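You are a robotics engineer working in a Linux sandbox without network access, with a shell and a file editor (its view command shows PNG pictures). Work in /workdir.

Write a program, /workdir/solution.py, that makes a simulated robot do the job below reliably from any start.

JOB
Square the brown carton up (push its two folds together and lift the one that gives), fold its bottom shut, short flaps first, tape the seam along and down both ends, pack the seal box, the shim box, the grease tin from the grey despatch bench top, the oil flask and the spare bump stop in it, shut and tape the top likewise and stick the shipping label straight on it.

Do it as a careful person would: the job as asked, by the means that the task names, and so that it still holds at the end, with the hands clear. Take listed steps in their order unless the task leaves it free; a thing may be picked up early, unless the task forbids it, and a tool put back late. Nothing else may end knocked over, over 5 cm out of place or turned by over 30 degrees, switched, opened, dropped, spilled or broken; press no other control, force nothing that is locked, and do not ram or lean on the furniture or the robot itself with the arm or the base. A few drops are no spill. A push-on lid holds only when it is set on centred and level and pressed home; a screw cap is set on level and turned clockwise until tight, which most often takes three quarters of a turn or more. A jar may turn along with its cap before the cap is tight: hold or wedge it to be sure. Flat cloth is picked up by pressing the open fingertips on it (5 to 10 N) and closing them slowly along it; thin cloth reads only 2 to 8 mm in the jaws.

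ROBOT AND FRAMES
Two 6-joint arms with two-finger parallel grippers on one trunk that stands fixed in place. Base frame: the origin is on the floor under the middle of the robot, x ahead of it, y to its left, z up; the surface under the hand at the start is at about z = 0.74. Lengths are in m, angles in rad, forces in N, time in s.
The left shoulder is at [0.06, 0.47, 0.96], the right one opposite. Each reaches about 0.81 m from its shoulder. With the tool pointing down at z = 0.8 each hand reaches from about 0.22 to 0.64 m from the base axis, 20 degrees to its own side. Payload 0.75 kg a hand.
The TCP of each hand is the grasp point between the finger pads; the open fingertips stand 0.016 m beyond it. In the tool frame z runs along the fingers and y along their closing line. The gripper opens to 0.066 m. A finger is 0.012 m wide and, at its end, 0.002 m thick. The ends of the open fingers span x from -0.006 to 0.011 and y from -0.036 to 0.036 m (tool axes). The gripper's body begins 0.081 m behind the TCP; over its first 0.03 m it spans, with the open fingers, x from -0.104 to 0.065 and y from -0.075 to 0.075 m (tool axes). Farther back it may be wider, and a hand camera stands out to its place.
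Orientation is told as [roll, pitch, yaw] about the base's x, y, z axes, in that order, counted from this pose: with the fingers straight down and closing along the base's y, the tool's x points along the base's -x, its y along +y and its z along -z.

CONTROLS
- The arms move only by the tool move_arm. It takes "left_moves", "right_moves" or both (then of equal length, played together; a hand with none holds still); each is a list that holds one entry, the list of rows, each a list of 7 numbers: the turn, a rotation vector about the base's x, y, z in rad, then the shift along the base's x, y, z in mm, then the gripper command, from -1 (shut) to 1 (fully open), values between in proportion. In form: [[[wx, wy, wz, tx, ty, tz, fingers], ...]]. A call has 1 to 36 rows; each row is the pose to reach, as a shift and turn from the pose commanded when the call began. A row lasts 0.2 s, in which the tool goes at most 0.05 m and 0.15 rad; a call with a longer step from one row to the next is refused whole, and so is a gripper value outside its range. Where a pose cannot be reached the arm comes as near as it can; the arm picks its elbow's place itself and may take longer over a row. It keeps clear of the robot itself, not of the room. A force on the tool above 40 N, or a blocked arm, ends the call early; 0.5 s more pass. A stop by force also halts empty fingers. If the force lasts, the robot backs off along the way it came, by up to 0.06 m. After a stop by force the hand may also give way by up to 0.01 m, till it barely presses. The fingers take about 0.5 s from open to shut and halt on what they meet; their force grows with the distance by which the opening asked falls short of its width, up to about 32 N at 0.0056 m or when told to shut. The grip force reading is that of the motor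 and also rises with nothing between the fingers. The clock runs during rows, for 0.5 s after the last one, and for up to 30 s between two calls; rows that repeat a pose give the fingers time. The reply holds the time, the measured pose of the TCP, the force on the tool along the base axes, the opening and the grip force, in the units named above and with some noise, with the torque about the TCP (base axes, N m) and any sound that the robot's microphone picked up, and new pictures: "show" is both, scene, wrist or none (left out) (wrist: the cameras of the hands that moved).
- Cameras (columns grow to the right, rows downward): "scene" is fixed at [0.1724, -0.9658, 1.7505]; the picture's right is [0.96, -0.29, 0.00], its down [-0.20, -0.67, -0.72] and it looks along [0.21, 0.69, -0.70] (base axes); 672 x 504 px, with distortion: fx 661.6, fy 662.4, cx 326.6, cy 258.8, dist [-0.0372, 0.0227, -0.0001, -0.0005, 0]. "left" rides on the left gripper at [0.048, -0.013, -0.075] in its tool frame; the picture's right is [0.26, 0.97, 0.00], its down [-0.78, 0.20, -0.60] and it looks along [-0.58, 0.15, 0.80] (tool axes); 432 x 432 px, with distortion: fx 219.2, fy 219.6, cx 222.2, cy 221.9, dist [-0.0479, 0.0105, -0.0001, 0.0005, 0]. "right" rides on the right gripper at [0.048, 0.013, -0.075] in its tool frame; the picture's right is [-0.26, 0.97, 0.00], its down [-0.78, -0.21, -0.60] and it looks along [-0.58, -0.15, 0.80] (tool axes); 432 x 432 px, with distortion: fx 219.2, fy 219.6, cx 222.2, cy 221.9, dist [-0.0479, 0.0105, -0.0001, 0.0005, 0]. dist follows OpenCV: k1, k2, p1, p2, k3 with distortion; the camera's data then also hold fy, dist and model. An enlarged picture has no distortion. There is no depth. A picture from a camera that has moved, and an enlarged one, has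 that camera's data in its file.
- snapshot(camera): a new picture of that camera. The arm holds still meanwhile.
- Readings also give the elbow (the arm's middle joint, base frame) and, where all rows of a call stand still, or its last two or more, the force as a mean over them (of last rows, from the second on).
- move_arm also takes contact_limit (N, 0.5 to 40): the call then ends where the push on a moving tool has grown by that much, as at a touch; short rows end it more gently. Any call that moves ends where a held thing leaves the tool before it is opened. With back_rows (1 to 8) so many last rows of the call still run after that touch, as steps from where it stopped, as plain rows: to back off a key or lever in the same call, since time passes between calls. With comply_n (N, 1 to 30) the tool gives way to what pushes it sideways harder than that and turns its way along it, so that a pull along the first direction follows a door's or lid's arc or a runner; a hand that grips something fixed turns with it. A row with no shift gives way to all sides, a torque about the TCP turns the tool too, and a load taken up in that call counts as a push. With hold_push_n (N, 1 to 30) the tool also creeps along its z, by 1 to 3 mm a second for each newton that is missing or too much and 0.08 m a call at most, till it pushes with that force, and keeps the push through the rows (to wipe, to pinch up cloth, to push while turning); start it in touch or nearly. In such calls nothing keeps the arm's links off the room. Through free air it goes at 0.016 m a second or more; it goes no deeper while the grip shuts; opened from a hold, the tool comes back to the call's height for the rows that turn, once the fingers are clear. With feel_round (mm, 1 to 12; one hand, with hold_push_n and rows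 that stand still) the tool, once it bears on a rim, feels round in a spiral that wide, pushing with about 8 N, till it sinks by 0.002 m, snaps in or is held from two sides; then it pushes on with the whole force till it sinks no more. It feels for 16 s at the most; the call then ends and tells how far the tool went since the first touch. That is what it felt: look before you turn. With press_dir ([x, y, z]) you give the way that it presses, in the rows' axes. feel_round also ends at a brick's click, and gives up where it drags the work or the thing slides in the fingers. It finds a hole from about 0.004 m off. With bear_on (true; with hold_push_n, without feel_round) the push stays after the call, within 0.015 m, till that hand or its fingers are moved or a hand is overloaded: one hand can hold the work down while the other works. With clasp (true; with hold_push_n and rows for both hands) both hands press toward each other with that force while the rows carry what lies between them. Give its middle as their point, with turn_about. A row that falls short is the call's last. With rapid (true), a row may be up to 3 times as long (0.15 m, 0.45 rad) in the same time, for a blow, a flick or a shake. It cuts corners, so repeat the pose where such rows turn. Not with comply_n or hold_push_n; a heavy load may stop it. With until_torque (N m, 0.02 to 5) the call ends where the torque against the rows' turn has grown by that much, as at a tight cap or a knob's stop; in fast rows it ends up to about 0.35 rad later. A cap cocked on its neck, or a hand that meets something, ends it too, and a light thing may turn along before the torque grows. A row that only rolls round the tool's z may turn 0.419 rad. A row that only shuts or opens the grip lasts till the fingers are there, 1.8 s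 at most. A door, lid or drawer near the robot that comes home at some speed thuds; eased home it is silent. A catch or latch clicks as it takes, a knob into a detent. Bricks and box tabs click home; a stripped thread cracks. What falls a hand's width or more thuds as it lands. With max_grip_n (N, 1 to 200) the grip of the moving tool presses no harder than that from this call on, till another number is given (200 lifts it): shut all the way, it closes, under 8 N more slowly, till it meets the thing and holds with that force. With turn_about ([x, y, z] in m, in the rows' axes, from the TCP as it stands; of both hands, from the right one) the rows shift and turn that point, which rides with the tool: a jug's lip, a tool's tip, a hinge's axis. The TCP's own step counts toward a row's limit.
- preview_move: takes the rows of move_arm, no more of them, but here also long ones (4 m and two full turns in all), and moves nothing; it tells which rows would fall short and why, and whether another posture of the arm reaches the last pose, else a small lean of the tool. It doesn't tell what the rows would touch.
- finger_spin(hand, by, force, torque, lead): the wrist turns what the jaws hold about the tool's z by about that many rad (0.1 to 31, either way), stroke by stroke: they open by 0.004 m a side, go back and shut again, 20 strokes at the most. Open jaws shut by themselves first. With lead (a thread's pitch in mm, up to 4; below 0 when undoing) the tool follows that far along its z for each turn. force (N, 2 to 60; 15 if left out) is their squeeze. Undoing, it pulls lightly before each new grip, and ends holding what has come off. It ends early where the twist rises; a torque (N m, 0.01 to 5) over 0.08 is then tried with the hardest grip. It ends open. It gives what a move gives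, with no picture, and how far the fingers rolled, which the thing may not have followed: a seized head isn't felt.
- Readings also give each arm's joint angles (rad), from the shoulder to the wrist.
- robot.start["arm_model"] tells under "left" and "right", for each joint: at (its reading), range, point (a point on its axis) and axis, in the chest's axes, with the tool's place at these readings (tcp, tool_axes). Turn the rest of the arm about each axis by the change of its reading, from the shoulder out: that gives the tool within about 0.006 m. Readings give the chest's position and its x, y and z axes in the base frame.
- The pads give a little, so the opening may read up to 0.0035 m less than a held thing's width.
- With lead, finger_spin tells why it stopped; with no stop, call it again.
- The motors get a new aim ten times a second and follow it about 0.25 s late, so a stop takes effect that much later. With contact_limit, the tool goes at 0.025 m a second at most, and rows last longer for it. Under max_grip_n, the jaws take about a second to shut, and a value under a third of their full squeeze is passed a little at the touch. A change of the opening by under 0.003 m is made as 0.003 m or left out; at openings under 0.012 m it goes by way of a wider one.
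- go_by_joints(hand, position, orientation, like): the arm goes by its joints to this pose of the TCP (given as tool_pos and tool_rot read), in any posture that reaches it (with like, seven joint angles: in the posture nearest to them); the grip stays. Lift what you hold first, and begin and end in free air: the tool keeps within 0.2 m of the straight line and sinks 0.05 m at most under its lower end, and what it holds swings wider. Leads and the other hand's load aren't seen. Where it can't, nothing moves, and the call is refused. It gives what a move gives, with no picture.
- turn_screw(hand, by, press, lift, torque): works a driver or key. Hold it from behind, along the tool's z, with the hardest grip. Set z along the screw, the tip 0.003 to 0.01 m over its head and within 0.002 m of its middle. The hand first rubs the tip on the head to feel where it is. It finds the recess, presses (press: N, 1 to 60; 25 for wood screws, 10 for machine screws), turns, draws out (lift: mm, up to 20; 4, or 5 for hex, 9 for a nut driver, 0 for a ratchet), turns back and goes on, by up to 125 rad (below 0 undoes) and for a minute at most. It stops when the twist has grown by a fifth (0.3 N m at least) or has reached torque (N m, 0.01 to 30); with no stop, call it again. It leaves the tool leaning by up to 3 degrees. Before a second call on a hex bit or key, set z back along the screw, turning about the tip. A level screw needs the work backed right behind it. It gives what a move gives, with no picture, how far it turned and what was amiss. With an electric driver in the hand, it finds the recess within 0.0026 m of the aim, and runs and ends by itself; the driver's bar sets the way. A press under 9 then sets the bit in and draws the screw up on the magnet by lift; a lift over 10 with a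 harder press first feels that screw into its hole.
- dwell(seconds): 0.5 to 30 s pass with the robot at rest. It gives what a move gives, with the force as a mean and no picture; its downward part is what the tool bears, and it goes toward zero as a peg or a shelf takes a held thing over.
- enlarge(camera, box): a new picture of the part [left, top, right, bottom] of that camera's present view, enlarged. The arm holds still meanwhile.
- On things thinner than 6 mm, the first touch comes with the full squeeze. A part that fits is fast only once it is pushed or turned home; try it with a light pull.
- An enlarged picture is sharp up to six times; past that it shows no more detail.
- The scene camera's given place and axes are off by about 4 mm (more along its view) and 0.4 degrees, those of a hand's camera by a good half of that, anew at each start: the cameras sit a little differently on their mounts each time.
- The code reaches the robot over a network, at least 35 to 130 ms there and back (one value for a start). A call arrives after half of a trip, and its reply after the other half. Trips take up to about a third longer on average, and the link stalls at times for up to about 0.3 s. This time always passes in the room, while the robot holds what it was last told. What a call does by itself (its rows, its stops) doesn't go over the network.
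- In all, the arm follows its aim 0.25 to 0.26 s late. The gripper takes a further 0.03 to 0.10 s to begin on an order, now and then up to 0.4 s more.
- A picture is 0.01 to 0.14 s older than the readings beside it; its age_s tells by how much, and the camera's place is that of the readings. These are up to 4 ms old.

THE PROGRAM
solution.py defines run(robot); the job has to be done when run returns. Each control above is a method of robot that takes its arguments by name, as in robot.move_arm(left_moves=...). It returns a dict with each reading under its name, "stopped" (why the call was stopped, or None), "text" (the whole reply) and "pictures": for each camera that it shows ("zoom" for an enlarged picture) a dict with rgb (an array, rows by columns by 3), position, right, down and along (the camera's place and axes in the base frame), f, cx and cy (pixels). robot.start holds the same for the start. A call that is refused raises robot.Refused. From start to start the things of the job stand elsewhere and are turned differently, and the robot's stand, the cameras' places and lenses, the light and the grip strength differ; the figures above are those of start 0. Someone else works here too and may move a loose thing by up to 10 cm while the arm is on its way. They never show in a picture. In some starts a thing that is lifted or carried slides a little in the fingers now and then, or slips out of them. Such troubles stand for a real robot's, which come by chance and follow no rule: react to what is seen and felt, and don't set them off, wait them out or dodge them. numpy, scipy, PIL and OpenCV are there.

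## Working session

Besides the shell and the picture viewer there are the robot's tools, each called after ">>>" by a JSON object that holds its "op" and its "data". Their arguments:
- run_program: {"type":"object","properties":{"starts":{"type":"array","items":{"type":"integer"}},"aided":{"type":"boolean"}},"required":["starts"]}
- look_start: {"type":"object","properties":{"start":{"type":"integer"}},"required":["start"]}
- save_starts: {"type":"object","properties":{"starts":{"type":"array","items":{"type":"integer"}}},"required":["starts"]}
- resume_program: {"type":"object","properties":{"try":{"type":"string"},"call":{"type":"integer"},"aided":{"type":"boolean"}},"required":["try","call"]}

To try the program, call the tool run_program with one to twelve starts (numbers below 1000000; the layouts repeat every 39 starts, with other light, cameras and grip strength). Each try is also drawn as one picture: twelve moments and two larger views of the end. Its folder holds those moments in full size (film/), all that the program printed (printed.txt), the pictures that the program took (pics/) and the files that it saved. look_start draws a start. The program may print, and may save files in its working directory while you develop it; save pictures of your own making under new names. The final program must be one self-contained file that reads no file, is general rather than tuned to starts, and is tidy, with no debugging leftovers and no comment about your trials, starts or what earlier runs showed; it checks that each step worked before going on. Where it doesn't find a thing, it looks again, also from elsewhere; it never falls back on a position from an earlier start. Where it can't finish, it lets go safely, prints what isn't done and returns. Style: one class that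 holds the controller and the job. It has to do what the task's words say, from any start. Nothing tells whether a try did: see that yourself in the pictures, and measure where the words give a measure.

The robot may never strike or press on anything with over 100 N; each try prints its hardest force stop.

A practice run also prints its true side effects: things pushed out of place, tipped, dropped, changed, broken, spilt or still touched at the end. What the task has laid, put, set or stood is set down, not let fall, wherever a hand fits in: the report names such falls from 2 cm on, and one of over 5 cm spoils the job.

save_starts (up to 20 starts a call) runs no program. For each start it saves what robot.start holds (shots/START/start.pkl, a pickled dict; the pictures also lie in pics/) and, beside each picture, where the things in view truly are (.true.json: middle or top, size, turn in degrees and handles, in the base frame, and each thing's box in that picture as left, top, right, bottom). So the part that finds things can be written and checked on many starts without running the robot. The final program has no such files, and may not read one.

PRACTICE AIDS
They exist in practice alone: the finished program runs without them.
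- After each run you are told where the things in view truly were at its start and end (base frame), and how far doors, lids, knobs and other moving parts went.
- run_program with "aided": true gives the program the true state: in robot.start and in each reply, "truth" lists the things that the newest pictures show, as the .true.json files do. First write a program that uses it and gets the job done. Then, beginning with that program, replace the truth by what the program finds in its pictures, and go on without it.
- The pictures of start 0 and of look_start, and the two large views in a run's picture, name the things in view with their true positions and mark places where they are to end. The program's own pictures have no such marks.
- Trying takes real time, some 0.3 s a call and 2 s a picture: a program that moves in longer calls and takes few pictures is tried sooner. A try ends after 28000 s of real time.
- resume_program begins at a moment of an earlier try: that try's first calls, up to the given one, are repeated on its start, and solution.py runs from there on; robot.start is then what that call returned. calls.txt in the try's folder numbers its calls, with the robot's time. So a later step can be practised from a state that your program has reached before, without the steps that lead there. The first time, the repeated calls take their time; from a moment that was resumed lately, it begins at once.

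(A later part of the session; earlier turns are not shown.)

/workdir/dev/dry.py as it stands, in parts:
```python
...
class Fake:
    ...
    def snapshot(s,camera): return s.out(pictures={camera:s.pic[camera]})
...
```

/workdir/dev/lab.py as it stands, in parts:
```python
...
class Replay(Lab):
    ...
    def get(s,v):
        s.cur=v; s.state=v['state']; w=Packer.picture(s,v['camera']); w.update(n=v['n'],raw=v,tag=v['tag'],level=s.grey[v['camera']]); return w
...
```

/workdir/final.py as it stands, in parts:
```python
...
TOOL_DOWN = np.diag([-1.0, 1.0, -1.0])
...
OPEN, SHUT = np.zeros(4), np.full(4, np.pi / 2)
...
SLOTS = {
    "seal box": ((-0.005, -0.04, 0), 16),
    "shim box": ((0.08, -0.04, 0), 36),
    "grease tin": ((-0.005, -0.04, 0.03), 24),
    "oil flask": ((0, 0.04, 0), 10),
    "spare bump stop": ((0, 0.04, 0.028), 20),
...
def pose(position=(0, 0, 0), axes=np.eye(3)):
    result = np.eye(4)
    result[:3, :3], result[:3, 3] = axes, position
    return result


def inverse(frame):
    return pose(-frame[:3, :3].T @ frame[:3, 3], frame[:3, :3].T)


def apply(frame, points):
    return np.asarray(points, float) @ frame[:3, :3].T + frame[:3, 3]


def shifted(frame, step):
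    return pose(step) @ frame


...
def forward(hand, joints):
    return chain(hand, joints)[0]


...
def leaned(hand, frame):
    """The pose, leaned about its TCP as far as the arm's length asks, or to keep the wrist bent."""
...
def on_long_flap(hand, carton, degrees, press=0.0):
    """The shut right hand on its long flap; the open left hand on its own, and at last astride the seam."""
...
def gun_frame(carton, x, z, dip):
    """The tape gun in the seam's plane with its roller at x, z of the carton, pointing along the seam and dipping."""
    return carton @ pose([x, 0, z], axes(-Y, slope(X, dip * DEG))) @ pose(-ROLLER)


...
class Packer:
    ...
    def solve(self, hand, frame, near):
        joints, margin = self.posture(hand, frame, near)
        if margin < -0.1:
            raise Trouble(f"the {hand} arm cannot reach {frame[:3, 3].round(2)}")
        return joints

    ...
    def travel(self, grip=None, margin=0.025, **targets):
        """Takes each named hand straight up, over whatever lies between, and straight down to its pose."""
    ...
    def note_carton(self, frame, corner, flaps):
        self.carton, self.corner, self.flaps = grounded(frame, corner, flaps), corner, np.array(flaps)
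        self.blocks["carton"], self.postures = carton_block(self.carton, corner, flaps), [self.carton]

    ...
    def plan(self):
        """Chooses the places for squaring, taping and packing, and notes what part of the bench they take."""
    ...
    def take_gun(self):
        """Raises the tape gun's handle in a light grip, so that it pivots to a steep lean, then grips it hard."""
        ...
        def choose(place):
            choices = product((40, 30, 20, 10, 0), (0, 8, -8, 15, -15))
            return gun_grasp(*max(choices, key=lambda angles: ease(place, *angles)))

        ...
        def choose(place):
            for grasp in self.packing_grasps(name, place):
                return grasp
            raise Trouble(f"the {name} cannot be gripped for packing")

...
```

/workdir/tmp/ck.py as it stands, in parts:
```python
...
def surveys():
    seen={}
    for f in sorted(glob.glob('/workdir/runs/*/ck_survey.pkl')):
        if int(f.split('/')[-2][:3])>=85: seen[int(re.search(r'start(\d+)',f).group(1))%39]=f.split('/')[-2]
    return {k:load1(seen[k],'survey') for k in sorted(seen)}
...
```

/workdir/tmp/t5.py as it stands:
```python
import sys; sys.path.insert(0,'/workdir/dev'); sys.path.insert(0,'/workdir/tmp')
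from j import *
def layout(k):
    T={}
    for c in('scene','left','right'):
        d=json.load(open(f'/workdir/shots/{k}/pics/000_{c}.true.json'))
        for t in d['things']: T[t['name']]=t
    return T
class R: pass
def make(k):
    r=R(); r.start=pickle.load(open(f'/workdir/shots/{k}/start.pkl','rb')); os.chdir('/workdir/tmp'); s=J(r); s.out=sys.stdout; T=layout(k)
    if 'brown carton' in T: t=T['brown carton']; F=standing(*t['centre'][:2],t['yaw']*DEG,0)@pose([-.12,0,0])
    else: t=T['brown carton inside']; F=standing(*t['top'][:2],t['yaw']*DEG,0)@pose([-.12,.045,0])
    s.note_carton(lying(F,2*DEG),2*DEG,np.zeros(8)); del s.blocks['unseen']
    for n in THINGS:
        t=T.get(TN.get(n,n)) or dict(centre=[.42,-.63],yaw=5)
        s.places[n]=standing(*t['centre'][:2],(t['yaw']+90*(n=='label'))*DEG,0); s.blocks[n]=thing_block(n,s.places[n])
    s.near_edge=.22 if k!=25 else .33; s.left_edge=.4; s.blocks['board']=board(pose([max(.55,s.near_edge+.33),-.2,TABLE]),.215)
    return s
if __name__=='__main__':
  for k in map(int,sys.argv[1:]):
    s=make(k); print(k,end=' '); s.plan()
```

View /workdir/tmp/v1.png

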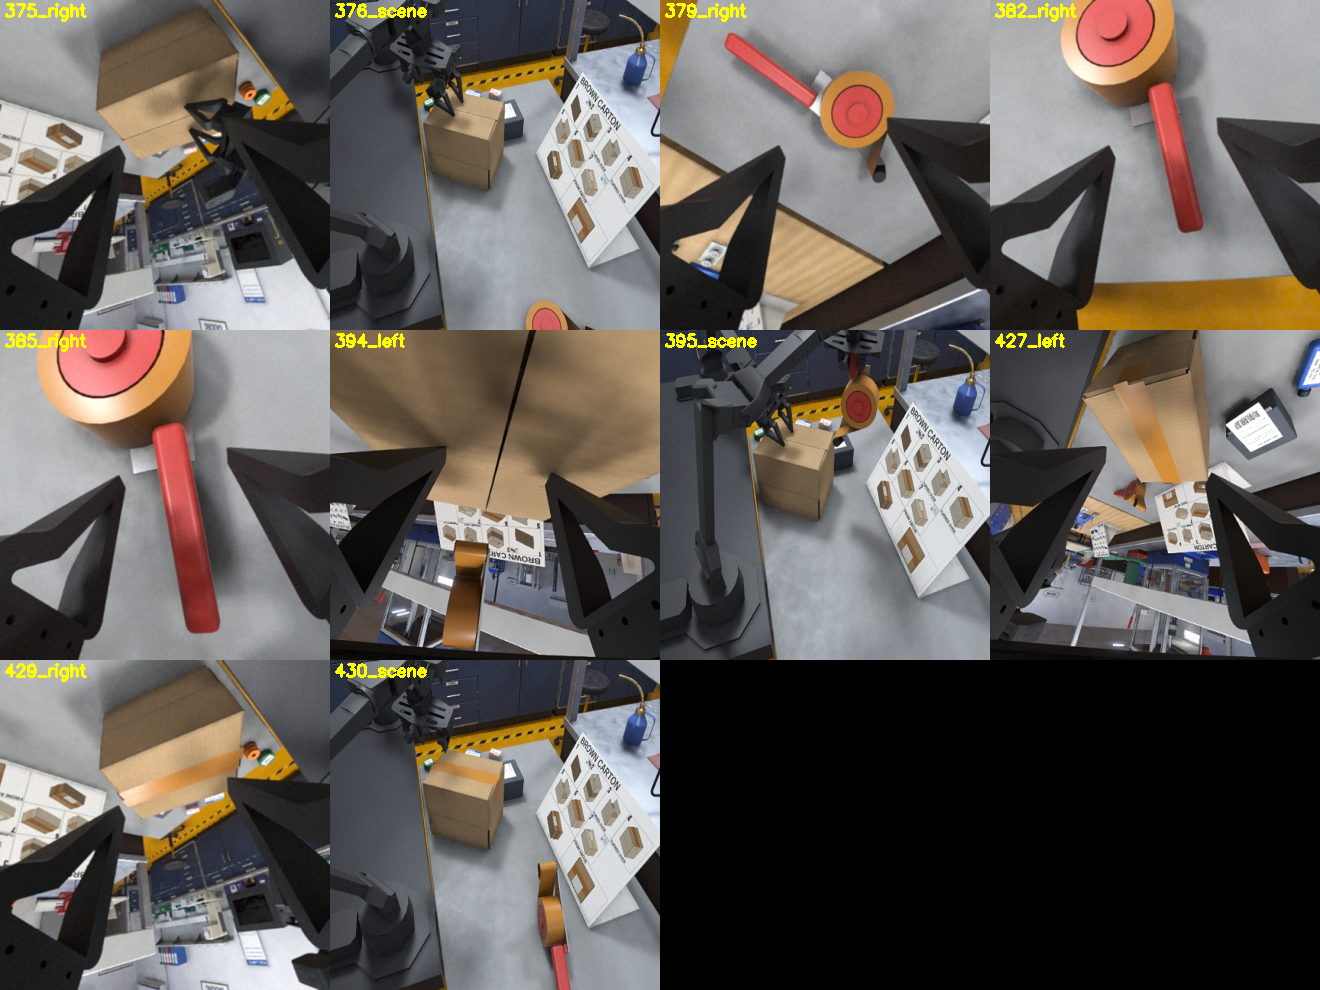

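View /workdir/tmp/v2.png

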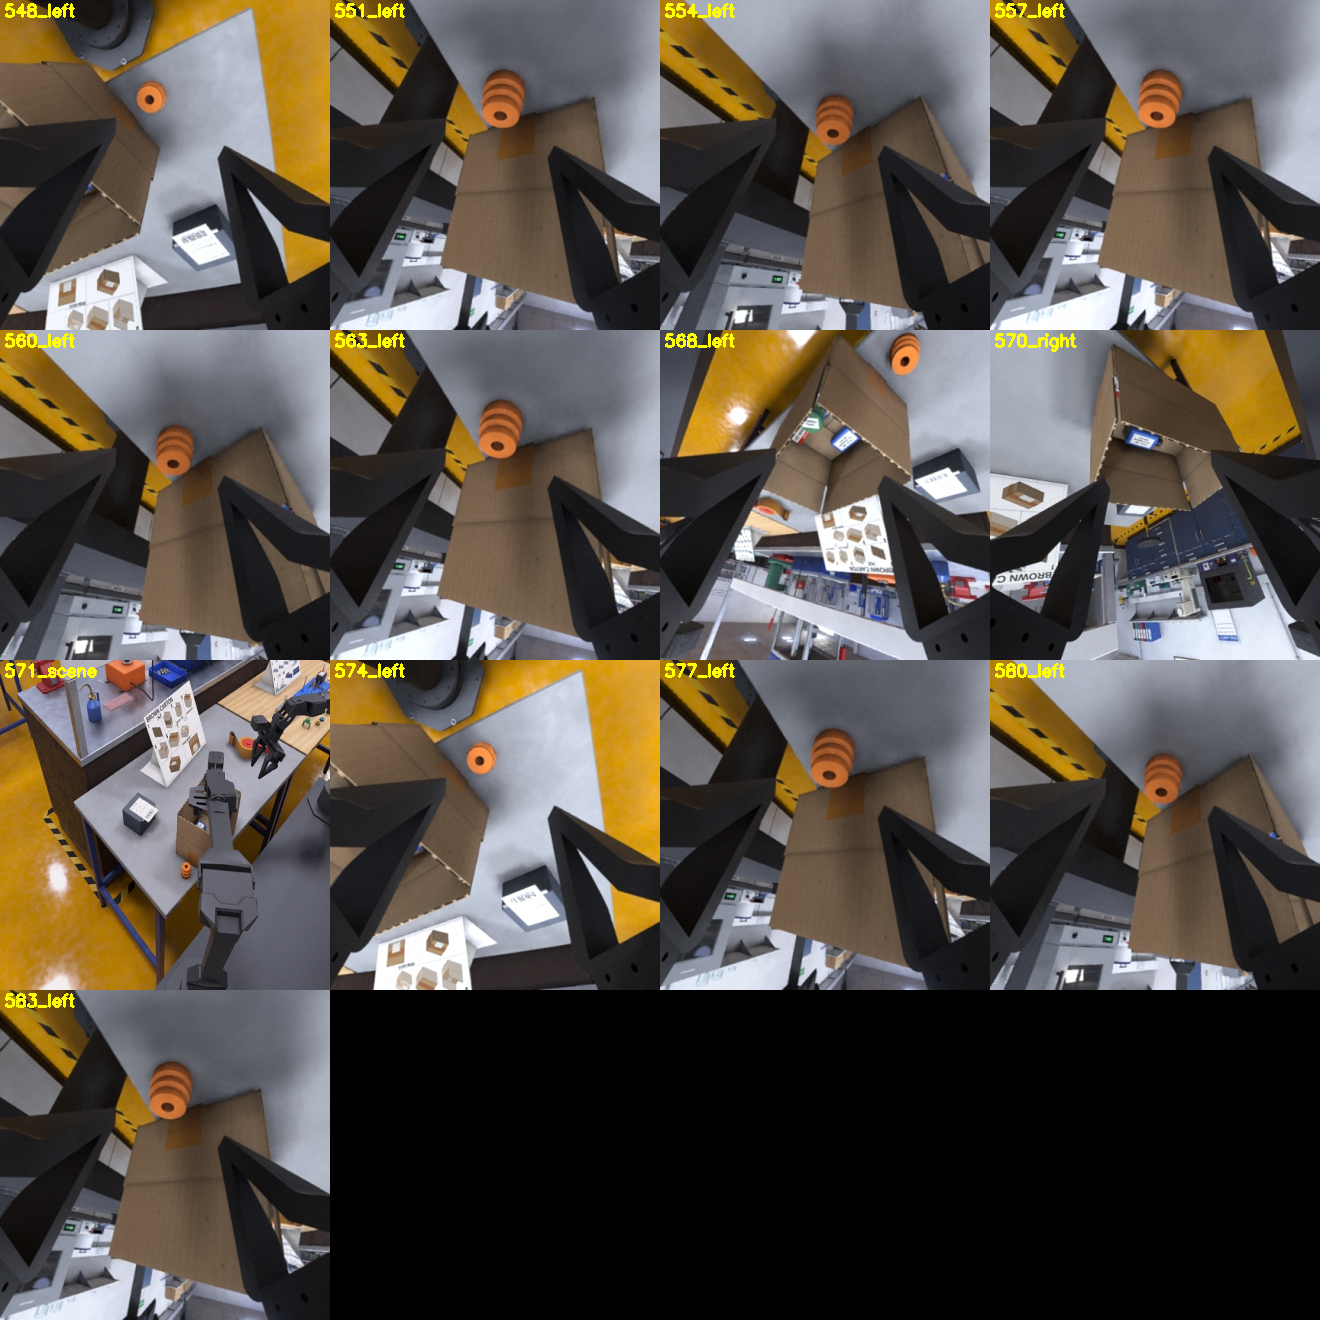

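```bash
cd /workdir; cat > solution.py <<'E'
import numpy as np
def run(robot):
    r=robot.start
    print({k:r[k] for k in ('time_s','right_tool_pos','right_tool_rot','right_opening','left_tool_pos')})
    for c in ('scene','right'):
        r=robot.snapshot(camera=c)
        for t in r.get('truth',[]):
            if 'gun' in t['name']: print(t)
E
sed -n '/^def colour_maps/,/^def fit_shape/p' src/b_vision.py; grep -n "^def " src/b_vision.py; sed -n 1,200p dev/lab.py | cut -c1-260
```

```text
def colour_maps(picture, grey):
    """A map of each colour that matters, taken against the bench's grey; overexposed reds look too yellow."""
    rgb = picture / grey
    hue, saturation, value = np.moveaxis(cv2.cvtColor(rgb, cv2.COLOR_RGB2HSV), 2, 0)
    hue = (hue + 60) % 360 - 60 - 5 * band(picture[..., 0], 249, 999, 8)
    maps = {name: band(hue, *hues, 5) * band(saturation, *saturations, 0.1) * band(value, dark, 9, 0.15)
            for name, (hues, saturations, dark) in COLOURS.items()}
    light = np.log(np.clip(cv2.morphologyEx(rgb.min(axis=2), cv2.MORPH_CLOSE, np.ones((5, 5))), 0.7, 1.5))
    return dict(maps, value=value, saturation=saturation, warmth=rgb[..., 0] - rgb[..., 2], light=light,
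                dark=band(value, -1, 0.6, 0.3))


def level_grid(low, high, step, height):
    """Points on a level plane; rows run along x and columns along y."""
    lines = [np.arange(start, end, step) for start, end in zip(low, high)]
    return np.stack(np.meshgrid(*lines, [height], indexing="ij"), -1)[:, :, 0]


def project(view, eye, points):
    local = (np.asarray(points, float) - eye[:3, 3]) @ eye[:3, :3]
    return local[..., :2] / np.maximum(local[..., 2:], 1e-3) * view["lens"][0, 0] + view["lens"][:2, 2]


def sample(image, pixels):
    return map_coordinates(image, [pixels[..., 1], pixels[..., 0]], order=1)


def fill_hull(mask, pixels):
    cv2.fillConvexPoly(mask, cv2.convexHull(np.round(np.clip(pixels, -9000, 9000) * 16).astype(np.int32)), 1, shift=4)


def silhouette(view, eye, boxes):
    mask = np.zeros(view["value"].shape, np.uint8)
    for pixels in project(view, eye, corners(boxes)):
        fill_hull(mask, pixels)
    return mask


def box_points(boxes, which, spots):
    middles, turns, halves = boxes
    return middles[which] + np.einsum("ni,nij->nj", spots * halves[which], turns[which])


def outline(view, eye, boxes):
    """Points on the boxes' edges that lie on their common outline: boxes, spots, pixels and normals."""
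    which, spots, runs = [], [], []
    for k, half in enumerate(boxes[2]):
        for axis in np.nonzero(half > 0.004)[0]:
            steps = (np.arange(int(half[axis] / 0.005) + 1) + 0.5) / (int(half[axis] / 0.005) + 1) * 2 - 1
            for corner in CUBE[CUBE[:, axis] > 0]:
                spots.append(np.where(np.arange(3) == axis, steps[:, None], corner))
                which += [k] * len(steps)
                runs += [boxes[1][k, axis]] * len(steps)
    which, spots, runs = np.array(which), np.concatenate(spots), np.array(runs)
    points = box_points(boxes, which, spots)
    pixels = project(view, eye, points)
    normals = (project(view, eye, points + 1e-3 * runs) - pixels)[:, ::-1] * [1, -1]
    normals /= np.linalg.norm(normals, axis=1)[:, None] + 1e-9
    beyond = np.einsum("nci,ni->nc", project(view, eye, corners(boxes))[which] - pixels[:, None], normals)
    normals *= -np.sign(beyond.mean(axis=1))[:, None]
    keep = (np.minimum(beyond.max(axis=1), -beyond.min(axis=1)) < 0.01) & ((points - eye[:3, 3]) @ eye[:3, 2] > 0.03)
    mask = silhouette(view, eye, boxes).astype(np.float32)
    for off in (2, 4):
        keep &= sample(mask, pixels + off * normals) < 0.3
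    keep &= sample(view["known"], pixels) > 0.99
    return which[keep], spots[keep], pixels[keep], normals[keep]


def warm_edges(view, pixels, normals, reach):
    """How far along each normal, within reach, a warm colour ends; NaN where it does not."""
    steps = np.arange(-reach - 3, reach + 3.1, 0.5)
    line = pixels[:, None] + normals[:, None] * steps[:, None]
    warmth, known = sample(view["warmth"], line), sample(view["known"], line) > 0.99
    fall = warmth[:, 4:-8] - warmth[:, 8:-4]
    fall *= known[:, :-12] & known[:, 12:] & (warmth[:, :-12] > 0.1) & (warmth[:, 12:] < 0.5 * warmth[:, :-12])
    weighted = fall / np.maximum(warmth[:, :-12], 0.2) / (1 + 0.7 * (steps[6:-6] / reach) ** 2)
    best = np.clip(weighted.argmax(axis=1), 1, fall.shape[1] - 2)
    before, peak, after = (fall[np.arange(len(best)), best + k] for k in (-1, 0, 1))
    offset = steps[6:-6][best] + np.clip(0.25 * (before - after) / np.minimum(before - 2 * peak + after, -1e-6), -1, 1)
    return np.where((peak > 0.04) & (before > 0) & (after > 0), offset, np.nan)


def fit_outline(views, scene, spread, reaches, start=None):
    """Fits a warm coloured thing's outline to views. scene(x) gives its boxes and the cameras' poses.

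    Returns x, whose parts lie about 0 by spread, and the share of the visible outline that fits.
    """
    x, spread = np.zeros(len(spread)) if start is None else np.array(start, float), np.array(spread, float)
    for reach in reaches:
        (boxes, eyes), edges, count = scene(x), [], 0
        for view, eye in zip(views, eyes):
            which, spots, pixels, normals = outline(view, eye, boxes)
            scale = view["lens"][0, 0] / np.linalg.norm(boxes[0].mean(axis=0) - eye[:3, 3])
            offsets = warm_edges(view, pixels, normals, max(2.0, round(reach * scale)))
            found = np.isfinite(offsets)
            pixels = pixels + normals * offsets[:, None]
            edges.append((which[found], spots[found], pixels[found], normals[found], scale))
            count += len(found)

        def misfit(guess):
            (boxes, eyes), gaps = scene(guess), []
            for view, eye, (which, spots, pixels, normals, scale) in zip(views, eyes, edges):
                drawn = project(view, eye, box_points(boxes, which, spots))
                gaps.append(((drawn - pixels) * normals).sum(axis=1) / scale)
            return np.concatenate(gaps)

        for _ in range(3):
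            gaps = misfit(x)
            slopes = np.array([misfit(x + step) - gaps for step in np.diag(1e-3 * spread)]).T / 1e-3
            weights = 1 / (1 + (4 * gaps / reach) ** 2) / (0.6 * reach) ** 2
            normal = slopes.T @ (weights[:, None] * slopes) + np.eye(len(x))
            x -= spread * np.linalg.solve(normal, slopes.T @ (weights * gaps) + x / spread)
    return x, np.sum(np.abs(misfit(x)) < 0.002) / max(count, 20)


def search(score, spread, rounds=7, count=60):
    """Seeks the best scoring x near 0 by ever narrower random draws."""
    chance, x, spread = np.random.default_rng(0), np.zeros(len(spread)), np.array(spread, float)
    for _ in range(rounds):
        draws = np.r_[[x], x + spread * chance.normal(size=(count, len(x)))]
        best = draws[np.argsort([-score(draw) for draw in draws])[:count // 6]]
        x, spread = best.mean(axis=0), 0.3 * spread + 0.7 * best.std(axis=0)
    return x


def fit_shape(views, eyes, boxes, colours, spread):
4:def arm_foot(hand, errors):
8:def true_pose(hand, errors, joints):
13:def camera_pose(picture):
18:def straighten(picture):
28:def bench_colour(view, eye, rgb):
40:def band(value, low, high, soft):
44:def colour_maps(picture, grey):
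56:def level_grid(low, high, step, height):
62:def project(view, eye, points):
67:def sample(image, pixels):
71:def fill_hull(mask, pixels):
75:def silhouette(view, eye, boxes):
82:def box_points(boxes, which, spots):
87:def outline(view, eye, boxes):
112:def warm_edges(view, pixels, normals, reach):
126:def fit_outline(views, scene, spread, reaches, start=None):
159:def search(score, spread, rounds=7, count=60):
169:def fit_shape(views, eyes, boxes, colours, spread):
198:def camera_shift(views):
216:def from_above(views, eyes, names, height, low, high, step):
230:def patch(shape, points):
236:def match(maps, grid, pattern, angles, border=0.0):
"""dev wrapper round src/*: logging, truth, checkpoints"""
from scipy.optimize import least_squares
import glob,pickle,os,sys,json,time
for _f in sorted(glob.glob('/workdir/src/*.py')):
    if os.path.basename(_f)[0] in 'ab': exec(compile(open(_f).read(),_f,'exec'))
_fs=[f for f in sorted(glob.glob('/workdir/src/*.py')) if os.path.basename(f)[0] not in 'abz']
_t=''.join(open(f).read() for f in _fs); open('/workdir/tmp/_cls.py','w').write(_t); exec(compile(_t,'/workdir/tmp/_cls.py','exec'))
_fit=fit_shape; LAST=[0]
def fit_shape(*a):
    r=_fit(*a); LAST[0]=r[1]; return r
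np.set_printoptions(precision=3,suppress=True,linewidth=200)
WALLS=('front','right','back','left')
NOSAVE=('fold_pushes','robot','out','views','raw')
def feet(s):
    for hand in SIDE: s.blocks[hand + " foot"] = pose(shoulder(hand) - 0.13 * Z), [0.104, 0.062, 0.055]
class Lab(Packer):
    def __init__(s,robot,resume=None):
        s.robot=robot; s.out=open('log.txt','w'); s.views=[]
        if resume:
            s.__dict__.update(pickle.load(open(glob.glob(f'/workdir/runs/{resume[0]}/ck_{resume[1]}.pkl')[0],'rb'))); s.state.update(robot.start); s.postures=[getattr(s,"carton",None)]; feet(s); return
        super().__init__(robot); s.n=0; s.truth={}; s.true_flaps=np.zeros(8); s.take(robot.start)
    def dry(s): return 'Fake' in str(s.robot)
    def p(s,*a): print(f'[{s.n} {s.state.get("time_s"):.0f}]',*a,file=s.out,flush=True)
    def take(s,r):
        s.fresh={t['name'].replace('brown carton ','').replace('brown ',''):t for t in r.get('truth',[]) or []}; s.truth.update(s.fresh)
    def call(s,name,**k):
        r=super().call(name,**k); s.n+=1; s.take(r); s.raw=r
        ex=[l[:160] for l in r['text'].split('\n') if not l.startswith(('time_s','left_','right_','chest','left joints','right joints','taken','stops so')) and name!='enlarge']
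        if ex: s.p('text',ex)
        return r
    def picture(s,camera,box=None):
        v=super().picture(camera,box); v['n']=s.n
        s.views.append(dict(n=s.n,camera=camera,box=box,picture=next(iter(s.raw['pictures'].values())),state={k:a for k,a in s.state.items() if k not in('pictures','text','truth')},truth=s.fresh,tag=getattr(s,'tag',''))); return v
    def st(s,*a,hands=SIDE):
        s.p(*a,*[f"{h[0].upper()} {s.tool(h)[:3,3]} e{((s.tool(h)-s.goal[h])[:3,3]*1e3).round(0)} F{np.round(s.state[h+'_force']).astype(int)} o{s.state[h+'_opening']:.4f}" for h in hands])
    def true_carton(s):
        """frame with z to the bottom flaps, corner angle, flaps (bottom, top)"""
        T=s.truth; th=[T[w]['now'] if w!='back wall' else 180-T[w]['now'] for w in('left wall','right wall','back wall') if w in T]; th=np.mean(th)*DEG if th else np.pi/2
        names=['carton','right wall','back wall','left wall']+[f'{w} {e} flap' for e in('bottom','top') for w in WALLS]
        for k,n in enumerate(names[4:]):
            if n in T: s.true_flaps[k]=T[n]['now']*DEG
        M=carton_panels(np.eye(4),th,s.true_flaps)[0]; K=[k for k,n in enumerate(names) if n in T]
        if len(K)<3: return None,th,s.true_flaps
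        A=M[K]; B=np.array([T[names[k]]['centre'] for k in K]); R=Rotation.align_vectors(B-B.mean(0),A-A.mean(0))[0].as_matrix()
        return pose(B.mean(0)-R@A.mean(0),R),th,s.true_flaps.copy()
    def tell(s,tag='',cams=('scene',)):
        if cams: s.truth={}
        for c in cams: s.picture(c)
        C,th,f=s.true_carton(); T=s.truth; fl=' '.join(e[0]+'['+' '.join(f"{T[f'{w} {e} flap']['now']:.0f}" if f'{w} {e} flap' in T else '?' for w in WALLS)+']' for e in('bottom','top'))
        s.p(tag,*(() if C is None else ('TRUE',C[:3,3],f'{bearing(C[:3,0])/DEG:.1f}','z',C[:3,2].round(2))),f'th{th/DEG:.0f}',fl); return C,th,f
    def ck(s,name,*a):
        s.call('dwell',seconds=0.5); d={k:v for k,v in s.__dict__.items() if k not in NOSAVE}; d['state']={k:v for k,v in s.state.items() if k!='pictures'}
        pickle.dump(d,open(f'ck_{name}.pkl','wb')); s.p('CK',name,s.n,*a)
    def save(s): pickle.dump(dict(views=s.views,**{k:v for k,v in s.__dict__.items() if k in('errors','grey','mount','fold','carton','blocks','places')}),open('views.pkl','wb'))
class Replay(Lab):
    """offline access to the pictures of a run"""
    def __init__(s,run):
        s.dir=glob.glob(f'/workdir/runs/{run}')[0]; d=pickle.load(open(s.dir+'/views.pkl','rb')); s.saved=d.pop('views'); s.__dict__.update(d); s.n=0; s.out=sys.stdout; s.truth={}; s.true_flaps=np.zeros(8)
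        for v in s.saved: s.truth.update(v['truth'])
    def call(s,name,**k): return dict(pictures={'x':s.cur['picture']})
    def get(s,v):
        s.cur=v; s.state=v['state']; w=Packer.picture(s,v['camera']); w.update(n=v['n'],raw=v,tag=v['tag'],level=s.grey[v['camera']]); return w
def rgb_of(view):
    p=view['raw']['picture']; L=view['lens']
    return cv2.undistort(p['rgb'],L+np.diag([0,p['fy']-p['f'],0]),np.array(p['dist'],float),None,L) if 'dist' in p else p['rgb'].copy()
def sheet(ims,cols,path='/workdir/tmp/m1.png',scale=1.):
    ims=[cv2.resize(i,None,fx=scale,fy=scale,interpolation=cv2.INTER_AREA) for i in ims]
    h=max(i.shape[0] for i in ims); w=max(i.shape[1] for i in ims); M=np.zeros((h*-(-len(ims)//cols),w*cols,3),np.uint8)
    for k,i in enumerate(ims): M[k//cols*h:k//cols*h+i.shape[0],k%cols*w:k%cols*w+i.shape[1]]=i if i.ndim==3 else i[...,None]
    cv2.imwrite(path,M[...,::-1])
def overlay(s,view,boxes):
    im=rgb_of(view); im[view['known']<.5]=im[view['known']<.5]//2+np.uint8([0,0,70])
    if boxes is not None:
        w,sp,px,n=outline(view,s.eye(view),boxes); o=warm_edges(view,px,n,2.)
        for u,k in zip(px,o): cv2.circle(im,np.round(u).astype(int).tolist(),1,(0,255,0) if np.isfinite(k) else (255,0,255),-1)
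    return im
```

>>> {"op": "resume_program", "data": {"try": "125_start43", "call": 377, "aided": true}}

```text
start 43: the program ran to its end; ended at 681 s after 2 calls; force stops 0; side effects: w gun is still touched; picture: runs/126_start43/film.png
truly, at the start (base frame, m): brown carton middle [0.411, -0.306, 0.742], turned -100.0 degrees; seal box middle [0.334, 0.146, 0.756], turned 15.0 degrees; brown carton inside top [0.367, -0.298, 0.828], turned -100.0 degrees; shim box middle [0.26, -0.079, 0.751], turned 85.0 degrees; grease tin middle [0.344, -0.108, 0.753], turned -83.0 degrees; oil flask middle [0.389, -0.007, 0.755], turned 24.0 degrees; spare bump stop middle [0.441, 0.099, 0.76], turned 37.0 degrees; shipping label middle [0.525, -0.005, 0.815], turned -90.0 degrees; label feeder middle [0.551, -0.005, 0.777], turned -90.0 degrees; brown carton back wall middle [0.38, -0.473, 0.752], turned to 178.0 degrees (shut 90.0, open 0.0); brown carton back top flap middle [0.473, -0.49, 0.752], turned to 0.0 degrees (shut 90.0, open 0.0); brown carton right wall middle [0.374, -0.508, 0.745], turned to 2.0 degrees (shut 90.0, open 0.0); brown carton right top flap middle [0.463, -0.524, 0.745], turned to -0.0 degrees (shut 90.0, open 0.0); brown carton back bottom flap middle [0.288, -0.457, 0.752], turned to 0.0 degrees (shut 90.0, open 0.0); brown carton left bottom flap middle [0.329, -0.256, 0.749], turned to 0.0 degrees (shut 90.0, open 0.0); brown carton right bottom flap middle [0.286, -0.492, 0.745], turned to -0.0 degrees (shut 90.0, open 0.0)
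truly, at the end (base frame, m): brown carton middle [0.298, -0.19, 0.876], turned -33.0 degrees; seal box middle [0.447, 0.202, 0.756], turned -36.0 degrees; brown carton inside top [0.346, -0.118, 0.921], turned -33.0 degrees; shim box middle [0.561, 0.196, 0.751], turned 140.0 degrees; grease tin middle [0.232, 0.22, 0.753], turned -163.0 degrees; oil flask middle [0.516, 0.122, 0.755], turned -38.0 degrees; spare bump stop middle [0.248, 0.14, 0.76], turned -44.0 degrees; shipping label middle [0.525, -0.005, 0.815], turned -90.0 degrees; red tape gun middle [0.293, -0.058, 1.354], turned 15.0 degrees; brown carton left wall middle [0.247, -0.052, 0.876], turned to 87.8 degrees (shut 90.0, open 0.0); brown carton left bottom flap middle [0.282, -0.078, 0.922], turned to 91.2 degrees (shut 90.0, open 0.0); brown carton back wall middle [0.399, -0.049, 0.876], turned to 92.2 degrees (shut 90.0, open 0.0); brown carton back bottom flap middle [0.375, -0.085, 0.927], turned to 90.4 degrees (shut 90.0, open 0.0); brown carton left top flap middle [0.247, -0.052, 0.787], turned to 0.0 degrees (shut 90.0, open 0.0); brown carton front bottom flap middle [0.322, -0.154, 0.927], turned to 90.3 degrees (shut 90.0, open 0.0)
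truly, parts that move: brown carton back wall turns from 90 (shut) to 0 (open) degrees: 178 at the start, 45 to 178 on the way, 92.2 at the end; brown carton back top flap turns from 90 (shut) to 0 (open) degrees: 0 at the start, 0 to 1.6 on the way, 1.1 at the end; brown carton right wall turns from 90 (shut) to 0 (open) degrees: 2 at the start, 2 to 135 on the way, 87.8 at the end; brown carton right top flap turns from 90 (shut) to 0 (open) degrees: -0 at the start, -0 to -0 on the way, -0 at the end; brown carton back bottom flap turns from 90 (shut) to 0 (open) degrees: 0 at the start, 0 to 90.4 on the way, 90.4 at the end; brown carton left bottom flap turns from 90 (shut) to 0 (open) degrees: 0 at the start, 0 to 146 on the way, 91.2 at the end; brown carton right bottom flap turns from 90 (shut) to 0 (open) degrees: -0 at the start, -0 to 159.2 on the way, 96.8 at the end; brown carton left wall turns from 90 (shut) to 0 (open) degrees: 2 at the start, 2 to 135 on the way, 87.8 at the end
{'time_s': 680.6, 'right_tool_pos': [0.2532, -0.0496, 1.3835], 'right_tool_rot': [-0.782, -1.016, 1.64], 'right_opening': 0.022, 'left_tool_pos': [0.2574, 0.2442, 1.0613]}
{'name': 'red tape gun', 'centre': [0.293, -0.058, 1.354], 'size': [0.307, 0.125, 0.058], 'yaw': 15.0, 'tilt': 114, 'foot_top_z': [1.191, 1.517], 'handles': [[0.229, -0.063, 1.424]]}
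{'name': 'red tape gun', 'centre': [0.293, -0.058, 1.354], 'size': [0.307, 0.125, 0.058], 'yaw': 15.0, 'tilt': 114, 'foot_top_z': [1.191, 1.517], 'handles': [[0.229, -0.063, 1.425]]}
```

>>> {"op": "resume_program", "data": {"try": "125_start43", "call": 378, "aided": true}}

```text
start 43: the program ran to its end; ended at 686 s after 2 calls; force stops 0; side effects: none; picture: runs/127_start43/film.png
truly, at the start (base frame, m): brown carton middle [0.411, -0.306, 0.742], turned -100.0 degrees; seal box middle [0.334, 0.146, 0.756], turned 15.0 degrees; brown carton inside top [0.367, -0.298, 0.828], turned -100.0 degrees; shim box middle [0.26, -0.079, 0.751], turned 85.0 degrees; grease tin middle [0.344, -0.108, 0.753], turned -83.0 degrees; oil flask middle [0.389, -0.007, 0.755], turned 24.0 degrees; spare bump stop middle [0.441, 0.099, 0.76], turned 37.0 degrees; shipping label middle [0.525, -0.005, 0.815], turned -90.0 degrees; label feeder middle [0.551, -0.005, 0.777], turned -90.0 degrees; brown carton back wall middle [0.38, -0.473, 0.752], turned to 178.0 degrees (shut 90.0, open 0.0); brown carton back top flap middle [0.473, -0.49, 0.752], turned to 0.0 degrees (shut 90.0, open 0.0); brown carton right wall middle [0.374, -0.508, 0.745], turned to 2.0 degrees (shut 90.0, open 0.0); brown carton right top flap middle [0.463, -0.524, 0.745], turned to -0.0 degrees (shut 90.0, open 0.0); brown carton back bottom flap middle [0.288, -0.457, 0.752], turned to 0.0 degrees (shut 90.0, open 0.0); brown carton left bottom flap middle [0.329, -0.256, 0.749], turned to 0.0 degrees (shut 90.0, open 0.0); brown carton right bottom flap middle [0.286, -0.492, 0.745], turned to -0.0 degrees (shut 90.0, open 0.0)
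truly, at the end (base frame, m): brown carton middle [0.298, -0.19, 0.876], turned -33.0 degrees; seal box middle [0.447, 0.202, 0.756], turned -36.0 degrees; brown carton inside top [0.346, -0.118, 0.921], turned -33.0 degrees; shim box middle [0.561, 0.196, 0.751], turned 140.0 degrees; grease tin middle [0.232, 0.22, 0.753], turned -163.0 degrees; oil flask middle [0.516, 0.122, 0.755], turned -38.0 degrees; spare bump stop middle [0.248, 0.14, 0.76], turned -44.0 degrees; shipping label middle [0.525, -0.005, 0.815], turned -90.0 degrees; red tape gun middle [0.635, -0.436, 0.791], turned 82.0 degrees; leaflet middle [0.748, -0.371, 0.873], turned -89.0 degrees; brown carton right wall middle [0.45, -0.187, 0.876], turned to 87.8 degrees (shut 90.0, open 0.0); brown carton right bottom flap middle [0.415, -0.162, 0.918], turned to 96.8 degrees (shut 90.0, open 0.0); brown carton left wall middle [0.247, -0.052, 0.876], turned to 87.8 degrees (shut 90.0, open 0.0); brown carton left bottom flap middle [0.282, -0.078, 0.922], turned to 91.2 degrees (shut 90.0, open 0.0); brown carton right top flap middle [0.45, -0.187, 0.787], turned to -0.0 degrees (shut 90.0, open 0.0); brown carton back wall middle [0.399, -0.049, 0.876], turned to 92.2 degrees (shut 90.0, open 0.0)
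truly, parts that move: brown carton back wall turns from 90 (shut) to 0 (open) degrees: 178 at the start, 92.2 to 178 on the way, 92.2 at the end; brown carton back top flap turns from 90 (shut) to 0 (open) degrees: 0 at the start, 0 to 1.1 on the way, 1.1 at the end; brown carton right wall turns from 90 (shut) to 0 (open) degrees: 2 at the start, 2 to 87.8 on the way, 87.8 at the end; brown carton right top flap turns from 90 (shut) to 0 (open) degrees: -0 at the start, -0 to -0 on the way, -0 at the end; brown carton back bottom flap turns from 90 (shut) to 0 (open) degrees: 0 at the start, 0 to 90.4 on the way, 90.4 at the end; brown carton left bottom flap turns from 90 (shut) to 0 (open) degrees: 0 at the start, 0 to 91.2 on the way, 91.2 at the end; brown carton right bottom flap turns from 90 (shut) to 0 (open) degrees: -0 at the start, -0 to 96.8 on the way, 96.8 at the end; brown carton left wall turns from 90 (shut) to 0 (open) degrees: 87.8 at the start, 87.8 to 87.8 on the way, 87.8 at the end
{'time_s': 686.2, 'right_tool_pos': [0.5443, -0.4264, 1.0595], 'right_tool_rot': [0.6, -0.047, -1.012], 'right_opening': 0.0, 'left_tool_pos': [0.2573, 0.2442, 1.0612]}
{'name': 'red tape gun', 'centre': [0.635, -0.436, 0.791], 'size': [0.307, 0.125, 0.058], 'yaw': 82.0, 'tilt': 49, 'foot_top_z': [0.685, 0.898], 'handles': [[0.633, -0.53, 0.776]]}
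{'name': 'red tape gun', 'centre': [0.635, -0.436, 0.791], 'size': [0.307, 0.125, 0.058], 'yaw': 82.0, 'tilt': 49, 'foot_top_z': [0.685, 0.898], 'handles': [[0.633, -0.53, 0.776]]}
```

```bash
cd /workdir; sed -n '/^def from_above/,$p' src/b_vision.py; for r in 124_start31 124_start32 124_start35 125_start44 125_start46; do n=$(ls runs/$r/pics/*_scene.png | wc -l); echo $r; done; grep -h "held thing left" runs/1[012]*/log.txt | sed 's/^\[[0-9 ]*\] //' | cut -c1-150 | sort | uniq -c | sort -rn | head -30
```

```text
def from_above(views, eyes, names, height, low, high, step):
    """The views' mean of each named map on a level plane, and the plane's points."""
    grid = level_grid(low, high, step, height)
    sums, total = np.zeros((len(names), *grid.shape[:2]), np.float32), np.zeros(grid.shape[:2], np.float32)
    for view, eye in zip(views, eyes):
        pixels = project(view, eye, grid).astype(np.float32)
        distance = np.linalg.norm(grid - eye[:3, 3], axis=2)
        weight = cv2.remap(view["known"], pixels, None, cv2.INTER_LINEAR) * ((eye[2, 3] - height) / distance) ** 4
        weight *= np.minimum(view["lens"][0, 0] / distance / 1000, 1.5) ** 2
        sums += [weight * cv2.remap(view[name], pixels, None, cv2.INTER_LINEAR) for name in names]
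        total += weight
    return dict(zip(names, sums / (total + 1e-4))), grid


def patch(shape, points):
    """Which points lie in a disc or a rectangle."""
    local = points - shape[:2]
    return np.linalg.norm(local, axis=-1) < shape[2] if len(shape) == 3 else (np.abs(local) < shape[2:]).all(axis=-1)


def match(maps, grid, pattern, angles, border=0.0):
    """The best place for a pattern in maps from above, at least border inside of them: its score and its frame."""
    step = grid[1, 0, 0] - grid[0, 0, 0]
    inner = tuple(slice(int(border / step), count - int(border / step)) for count in grid.shape[:2])
    size = max(np.linalg.norm(shape[:2]) + np.linalg.norm(shape[2:]) for _, _, shape, *_ in pattern)
    line = step * np.arange(-int(size / step), int(size / step) + 1)
    best = -np.inf, None
    for angle in angles:
        points = np.stack(np.meshgrid(line, line, indexing="ij"), -1) @ rot(Z * angle)[:2, :2]
        kernels = {}
        for name, weight, shape, *holes in pattern:
            part = patch(np.array(shape), points) & ~np.any([patch(np.array(hole), points) for hole in holes], axis=0)
            kernels[name] = kernels.get(name, 0) + weight * part / part.sum()
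        score = sum(cv2.filter2D(maps[name], -1, kernel, borderType=cv2.BORDER_REPLICATE)
                    for name, kernel in kernels.items())[inner]
        if score.max() > best[0]:
            best = score.max(), pose(grid[inner][np.unravel_index(score.argmax(), score.shape)], rot(Z * angle))
    return best


124_start31
124_start32
124_start35
125_start44
125_start46
      3 text stopped in row 5 (left hand): the held thing left the tool; the commanded pose is now the measured one
      3 RECOVER row 5 (left hand): the held thing left the tool ['attempt', 'park', 'take_item', 'move', 'play']
      2 RECOVER a move was stopped (stopped in row 5 (left hand): the held thing left the tool; the commanded pose is now the measured one) ['attempt', 'pack'
      1 text stopped in row 4 (right hand): the held thing left the tool; the commanded pose is now the measured one
      1 text heard: thud stopped in row 5 (right hand): the held thing left the tool; the commanded pose is now the measured one
      1 RECOVER row 7 (right hand): the held thing left the tool ['attempt', 'seal', 'take_gun', 'move', 'play']
      1 RECOVER row 5 (right hand): the held thing left the tool ['attempt', 'seal', 'take_gun', 'move', 'play']
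      1 RECOVER row 4 (right hand): the held thing left the tool ['attempt', 'seal', 'take_gun', 'move', 'play']
      1 RECOVER row 4 (left hand): the held thing left the tool ['attempt', 'pack', 'travel', 'swing', 'play']
      1 RECOVER a move was stopped (stopped in row 5 (right hand): the held thing left the tool; the commanded pose is now the measured one) ['seal', 'return_
      1 RECOVER a move was stopped (stopped in row 5 (left hand): the held thing left the tool; the commanded pose is now the measured one) ['park', 'set_down
      1 RECOVER a move was stopped (stopped in row 4 (right hand): the held thing left the tool; the commanded pose is now the measured one) ['seal', 'return_
```

```bash
cd /workdir/tmp; cat > t72.py <<'E'
from ck import *
S=surveys()
class Off(J):
    def call(s,name,**k): return dict(stopped=None,text='')
    def rest_free(s,h): pass
    def play(s,rows,grip,**o):
        s.log.append(rows.get('right',[]))
        for h in rows: s.aim[h]=rows[h][-1]
    def pick(s,name,hand,choose,force):
        g=choose(s.places[name]); s.goal[hand]=s.places[name]@g; s.aim[hand]=s.solve(hand,s.goal[hand],np.zeros(6)); del s.blocks[name]; s.g=g; return g
    def holds(s,h): return True
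def lever(s,q):
    T=forward('right',q); G=T@s.held['right'][1]; r=apply(G,[.02,0,.029])-T[:3,3]; return np.cross(r,-Z)@T[:3,1], -G[2,0]
def show(s,tag):
    Q=np.concatenate([np.array(r) for r in s.log if len(r)]); L=np.array([lever(s,q) for q in Q]); z=[forward('right',q)[2,3] for q in Q]
    print(f'  {tag} rows',[len(r) for r in s.log],f'J4 {Q[0,3]:.1f}>{Q[-1,3]:.1f} J6 {Q[0,5]:.1f}>{Q[-1,5]:.1f} lever {L[:,0].min()*1e3:.0f}..{L[:,0].max()*1e3:.0f} end {L[-1,0]*1e3:.0f} mindip {np.degrees(np.arcsin(L[:,1].min())):.0f} zmax {max(z):.2f}',end=''); s.log=[]
def prep(k):
    s=S[k]; s.p=lambda *a:0; s.plan(); s.__class__=Off; s.log=[]
    for n in SLOTS: s.blocks.pop(n)
    return s
if __name__=='__main__':
  for k in (list(map(int,sys.argv[1:])) or S):
    s=prep(k); print(k,end=' ')
    s.note_carton(s.work_place,np.pi/2,np.r_[SHUT,OPEN]); s.aim['left']=s.solve('left',on_long_flap('left',s.carton,90),np.zeros(6))
    s.take_gun(); s.log=[]; print(f'lean {np.degrees(np.arcsin(s.g[0,2])):.0f}',end='')
    s.travel(right=leaned("right", gun_frame(s.carton,.16,.105, 90) @ inverse(s.held['right'][1]))); show(s,'out')
    s.goal['right']=gun_frame(s.carton,-.07,.125,66)@inverse(s.held['right'][1]); s.aim['right']=s.solve('right',s.goal['right'],s.aim['right'])
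    s.aim['left']=s.solve('left',pose([.26,.24,1.06],TOOL_DOWN),np.zeros(6))
    s.travel(right=leaned("right", shifted(s.gun_way[-1], 0.03 * Z))); show(s,'back'); print()
E
python3 t72.py
```

```text
0 lean 40  out rows [30, 3] J4 0.9>0.3 J6 1.9>-0.5 lever -62..-2 end -2 mindip 10 zmax 1.22  back rows [2, 35, 7] J4 -0.6>1.0 J6 0.3>1.9 lever -61..-1 end -61 mindip 12 zmax 1.24
1 lean 40  out rows [31, 3] J4 0.9>0.3 J6 1.8>-0.5 lever -62..3 end -3 mindip 10 zmax 1.22  back rows [2, 35, 7] J4 -0.6>1.0 J6 0.1>1.8 lever -61..0 end -61 mindip 12 zmax 1.23
2 lean 40  out rows [30] J4 0.8>0.4 J6 1.5>-0.6 lever -61..-6 end -7 mindip 15 zmax 1.16  back rows [2, 33, 7] J4 -0.5>0.9 J6 0.0>1.5 lever -61..-5 end -61 mindip 15 zmax 1.24
3 lean 40  out rows [32] J4 0.9>0.3 J6 2.0>-0.5 lever -62..-6 end -7 mindip 10 zmax 1.16  back rows [3, 39, 3] J4 -0.6>1.1 J6 0.1>2.0 lever -61..7 end -59 mindip 13 zmax 1.28
4 lean 40  out rows [30] J4 1.0>0.4 J6 1.4>-0.5 lever -62..-1 end -1 mindip 11 zmax 1.17  back rows [3, 37, 5] J4 -0.5>1.0 J6 0.3>1.4 lever -62..3 end -62 mindip 10 zmax 1.28
5 lean 40  out rows [3, 31] J4 0.8>0.4 J6 2.1>-0.6 lever -62..1 end 1 mindip 9 zmax 1.17  back rows [2, 36, 7] J4 -0.5>1.0 J6 0.1>1.8 lever -62..-1 end -61 mindip 9 zmax 1.24
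6 lean 40  out rows [31] J4 1.0>0.4 J6 1.7>-0.4 lever -62..-3 end -3 mindip 10 zmax 1.17  back rows [2, 36, 7] J4 -0.5>1.1 J6 0.2>1.7 lever -61..-4 end -60 mindip 12 zmax 1.23
7 lean 10  out rows [31] J4 0.1>0.3 J6 2.5>-0.6 lever -50..-5 end -5 mindip 40 zmax 1.17  back rows [2, 34, 3] J4 -0.6>0.1 J6 0.1>2.6 lever -48..-6 end -48 mindip 43 zmax 1.23
8 lean 30  out rows [30] J4 0.6>0.3 J6 1.9>-0.5 lever -59..-6 end -6 mindip 22 zmax 1.16  back rows [2, 33, 6] J4 -0.6>0.7 J6 0.2>1.9 lever -58..-7 end -58 mindip 23 zmax 1.23
9 lean 10  out rows [30] J4 0.1>0.3 J6 2.5>-0.5 lever -49..-3 end -3 mindip 40 zmax 1.17  back rows [2, 34, 3] J4 -0.6>0.1 J6 0.2>2.6 lever -49..-2 end -49 mindip 42 zmax 1.24
10 lean 40  out rows [28] J4 0.8>0.3 J6 1.1>-0.6 lever -60..-4 end -4 mindip 16 zmax 1.17  back rows [2, 31, 8] J4 -0.7>0.9 J6 0.2>1.1 lever -61..-3 end -60 mindip 15 zmax 1.24
11 lean 10  out rows [30, 3] J4 0.2>0.3 J6 2.8>-0.5 lever -53..-2 end -4 mindip 34 zmax 1.22  back rows [2, 33, 5] J4 -0.5>0.2 J6 0.2>2.9 lever -49..-5 end -47 mindip 41 zmax 1.23
12 lean 30  out rows [31, 3] J4 0.6>0.3 J6 2.3>-0.5 lever -60..-2 end -4 mindip 18 zmax 1.22  back rows [2, 36, 5] J4 -0.5>0.7 J6 0.1>2.4 lever -59..-5 end -57 mindip 22 zmax 1.23
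13 lean 10  out rows [27] J4 0.1>0.3 J6 2.3>-0.5 lever -49..-3 end -3 mindip 41 zmax 1.17  back rows [2, 30, 5] J4 -0.6>0.1 J6 0.2>2.4 lever -48..-0 end -48 mindip 43 zmax 1.24
14 lean 40  out rows [31, 3] J4 0.9>0.3 J6 1.9>-0.5 lever -62..-1 end -3 mindip 11 zmax 1.22  back rows [2, 36, 7] J4 -0.6>1.0 J6 0.2>1.8 lever -61..-1 end -61 mindip 12 zmax 1.24
15 lean 20  out rows [2, 30] J4 0.3>0.3 J6 2.9>-0.6 lever -56..-6 end -6 mindip 29 zmax 1.16  back rows [2, 34, 5] J4 -0.6>0.3 J6 0.1>2.8 lever -54..-3 end -53 mindip 32 zmax 1.24
16 lean 40  out rows [28] J4 0.8>0.3 J6 1.3>-0.5 lever -61..-7 end -7 mindip 13 zmax 1.16  back rows [6, 36] J4 -0.6>0.9 J6 0.2>1.3 lever -61..27 end -61 mindip 13 zmax 1.38
17 lean 10  out rows [33] J4 0.2>0.3 J6 2.8>-0.6 lever -52..-8 end -8 mindip 36 zmax 1.16  back rows [3, 38] J4 -0.6>0.2 J6 0.1>2.9 lever -49..1 end -45 mindip 42 zmax 1.28
18 lean 10  out rows [30] J4 0.1>0.3 J6 2.6>-0.5 lever -48..-8 end -8 mindip 43 zmax 1.16  back rows [3, 34] J4 -0.6>0.1 J6 0.2>2.7 lever -45..5 end -45 mindip 47 zmax 1.28
19 lean 30  out rows [29, 3] J4 0.5>0.3 J6 2.1>-0.5 lever -59..-1 end -3 mindip 21 zmax 1.22  back rows [2, 33, 7] J4 -0.6>0.6 J6 0.2>2.2 lever -59..-1 end -58 mindip 22 zmax 1.24
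20 lean 40  out rows [30] J4 0.8>0.3 J6 1.7>-0.6 lever -61..-6 end -6 mindip 14 zmax 1.16  back rows [2, 34, 6] J4 -0.5>0.9 J6 0.0>1.7 lever -61..-5 end -61 mindip 14 zmax 1.23
21 lean 0  out rows [30, 3] J4 0.0>0.3 J6 2.7>-0.5 lever -47..-2 end -4 mindip 43 zmax 1.22  back rows [30, 6] J4 -0.5>0.0 J6 0.3>2.9 lever -41..-5 end -40 mindip 52 zmax 1.18
22 lean 0  out rows [30] J4 -0.0>0.2 J6 2.7>-0.5 lever -44..-4 end -4 mindip 47 zmax 1.17  back rows [2, 33, 3] J4 -0.6>-0.1 J6 0.1>2.8 lever -41..-1 end -41 mindip 52 zmax 1.24
23 lean 30  out rows [32, 3] J4 0.6>0.3 J6 2.3>-0.5 lever -60..-5 end -5 mindip 18 zmax 1.22  back rows [2, 36, 5] J4 -0.6>0.7 J6 0.2>2.4 lever -59..-6 end -56 mindip 22 zmax 1.23
25 lean 40  out rows [28] J4 0.8>0.3 J6 1.5>-0.5 lever -61..2 end 2 mindip 15 zmax 1.16  back rows [3, 32, 5] J4 -0.6>0.8 J6 0.0>1.6 lever -61..14 end -61 mindip 14 zmax 1.28
27 lean 0  out rows [31] J4 0.1>0.4 J6 2.7>-0.5 lever -48..-1 end -1 mindip 41 zmax 1.17  back rows [3, 34] J4 -0.5>0.1 J6 0.2>2.8 lever -43..6 end -42 mindip 49 zmax 1.28
28 lean 30  out rows [31] J4 0.5>0.4 J6 2.2>-0.6 lever -59..-4 end -4 mindip 21 zmax 1.17  back rows [2, 35, 5] J4 -0.5>0.6 J6 0.1>2.2 lever -58..-3 end -58 mindip 23 zmax 1.23
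29 lean 10  out rows [30] J4 0.1>0.4 J6 2.4>-0.6 lever -50..-5 end -5 mindip 39 zmax 1.16  back rows [3, 34] J4 -0.5>0.1 J6 0.1>2.5 lever -48..2 end -47 mindip 44 zmax 1.28
30 lean 30  out rows [30] J4 0.6>0.4 J6 2.2>-0.5 lever -60..-2 end -2 mindip 19 zmax 1.17  back rows [2, 34, 6] J4 -0.6>0.6 J6 0.2>2.2 lever -59..-4 end -58 mindip 21 zmax 1.23
37 lean 40  out rows [2, 29] J4 0.8>0.4 J6 2.0>-0.5 lever -62..-1 end -1 mindip 11 zmax 1.17  back rows [2, 35, 6] J4 -0.5>1.0 J6 0.2>1.8 lever -62..-2 end -61 mindip 10 zmax 1.23
```

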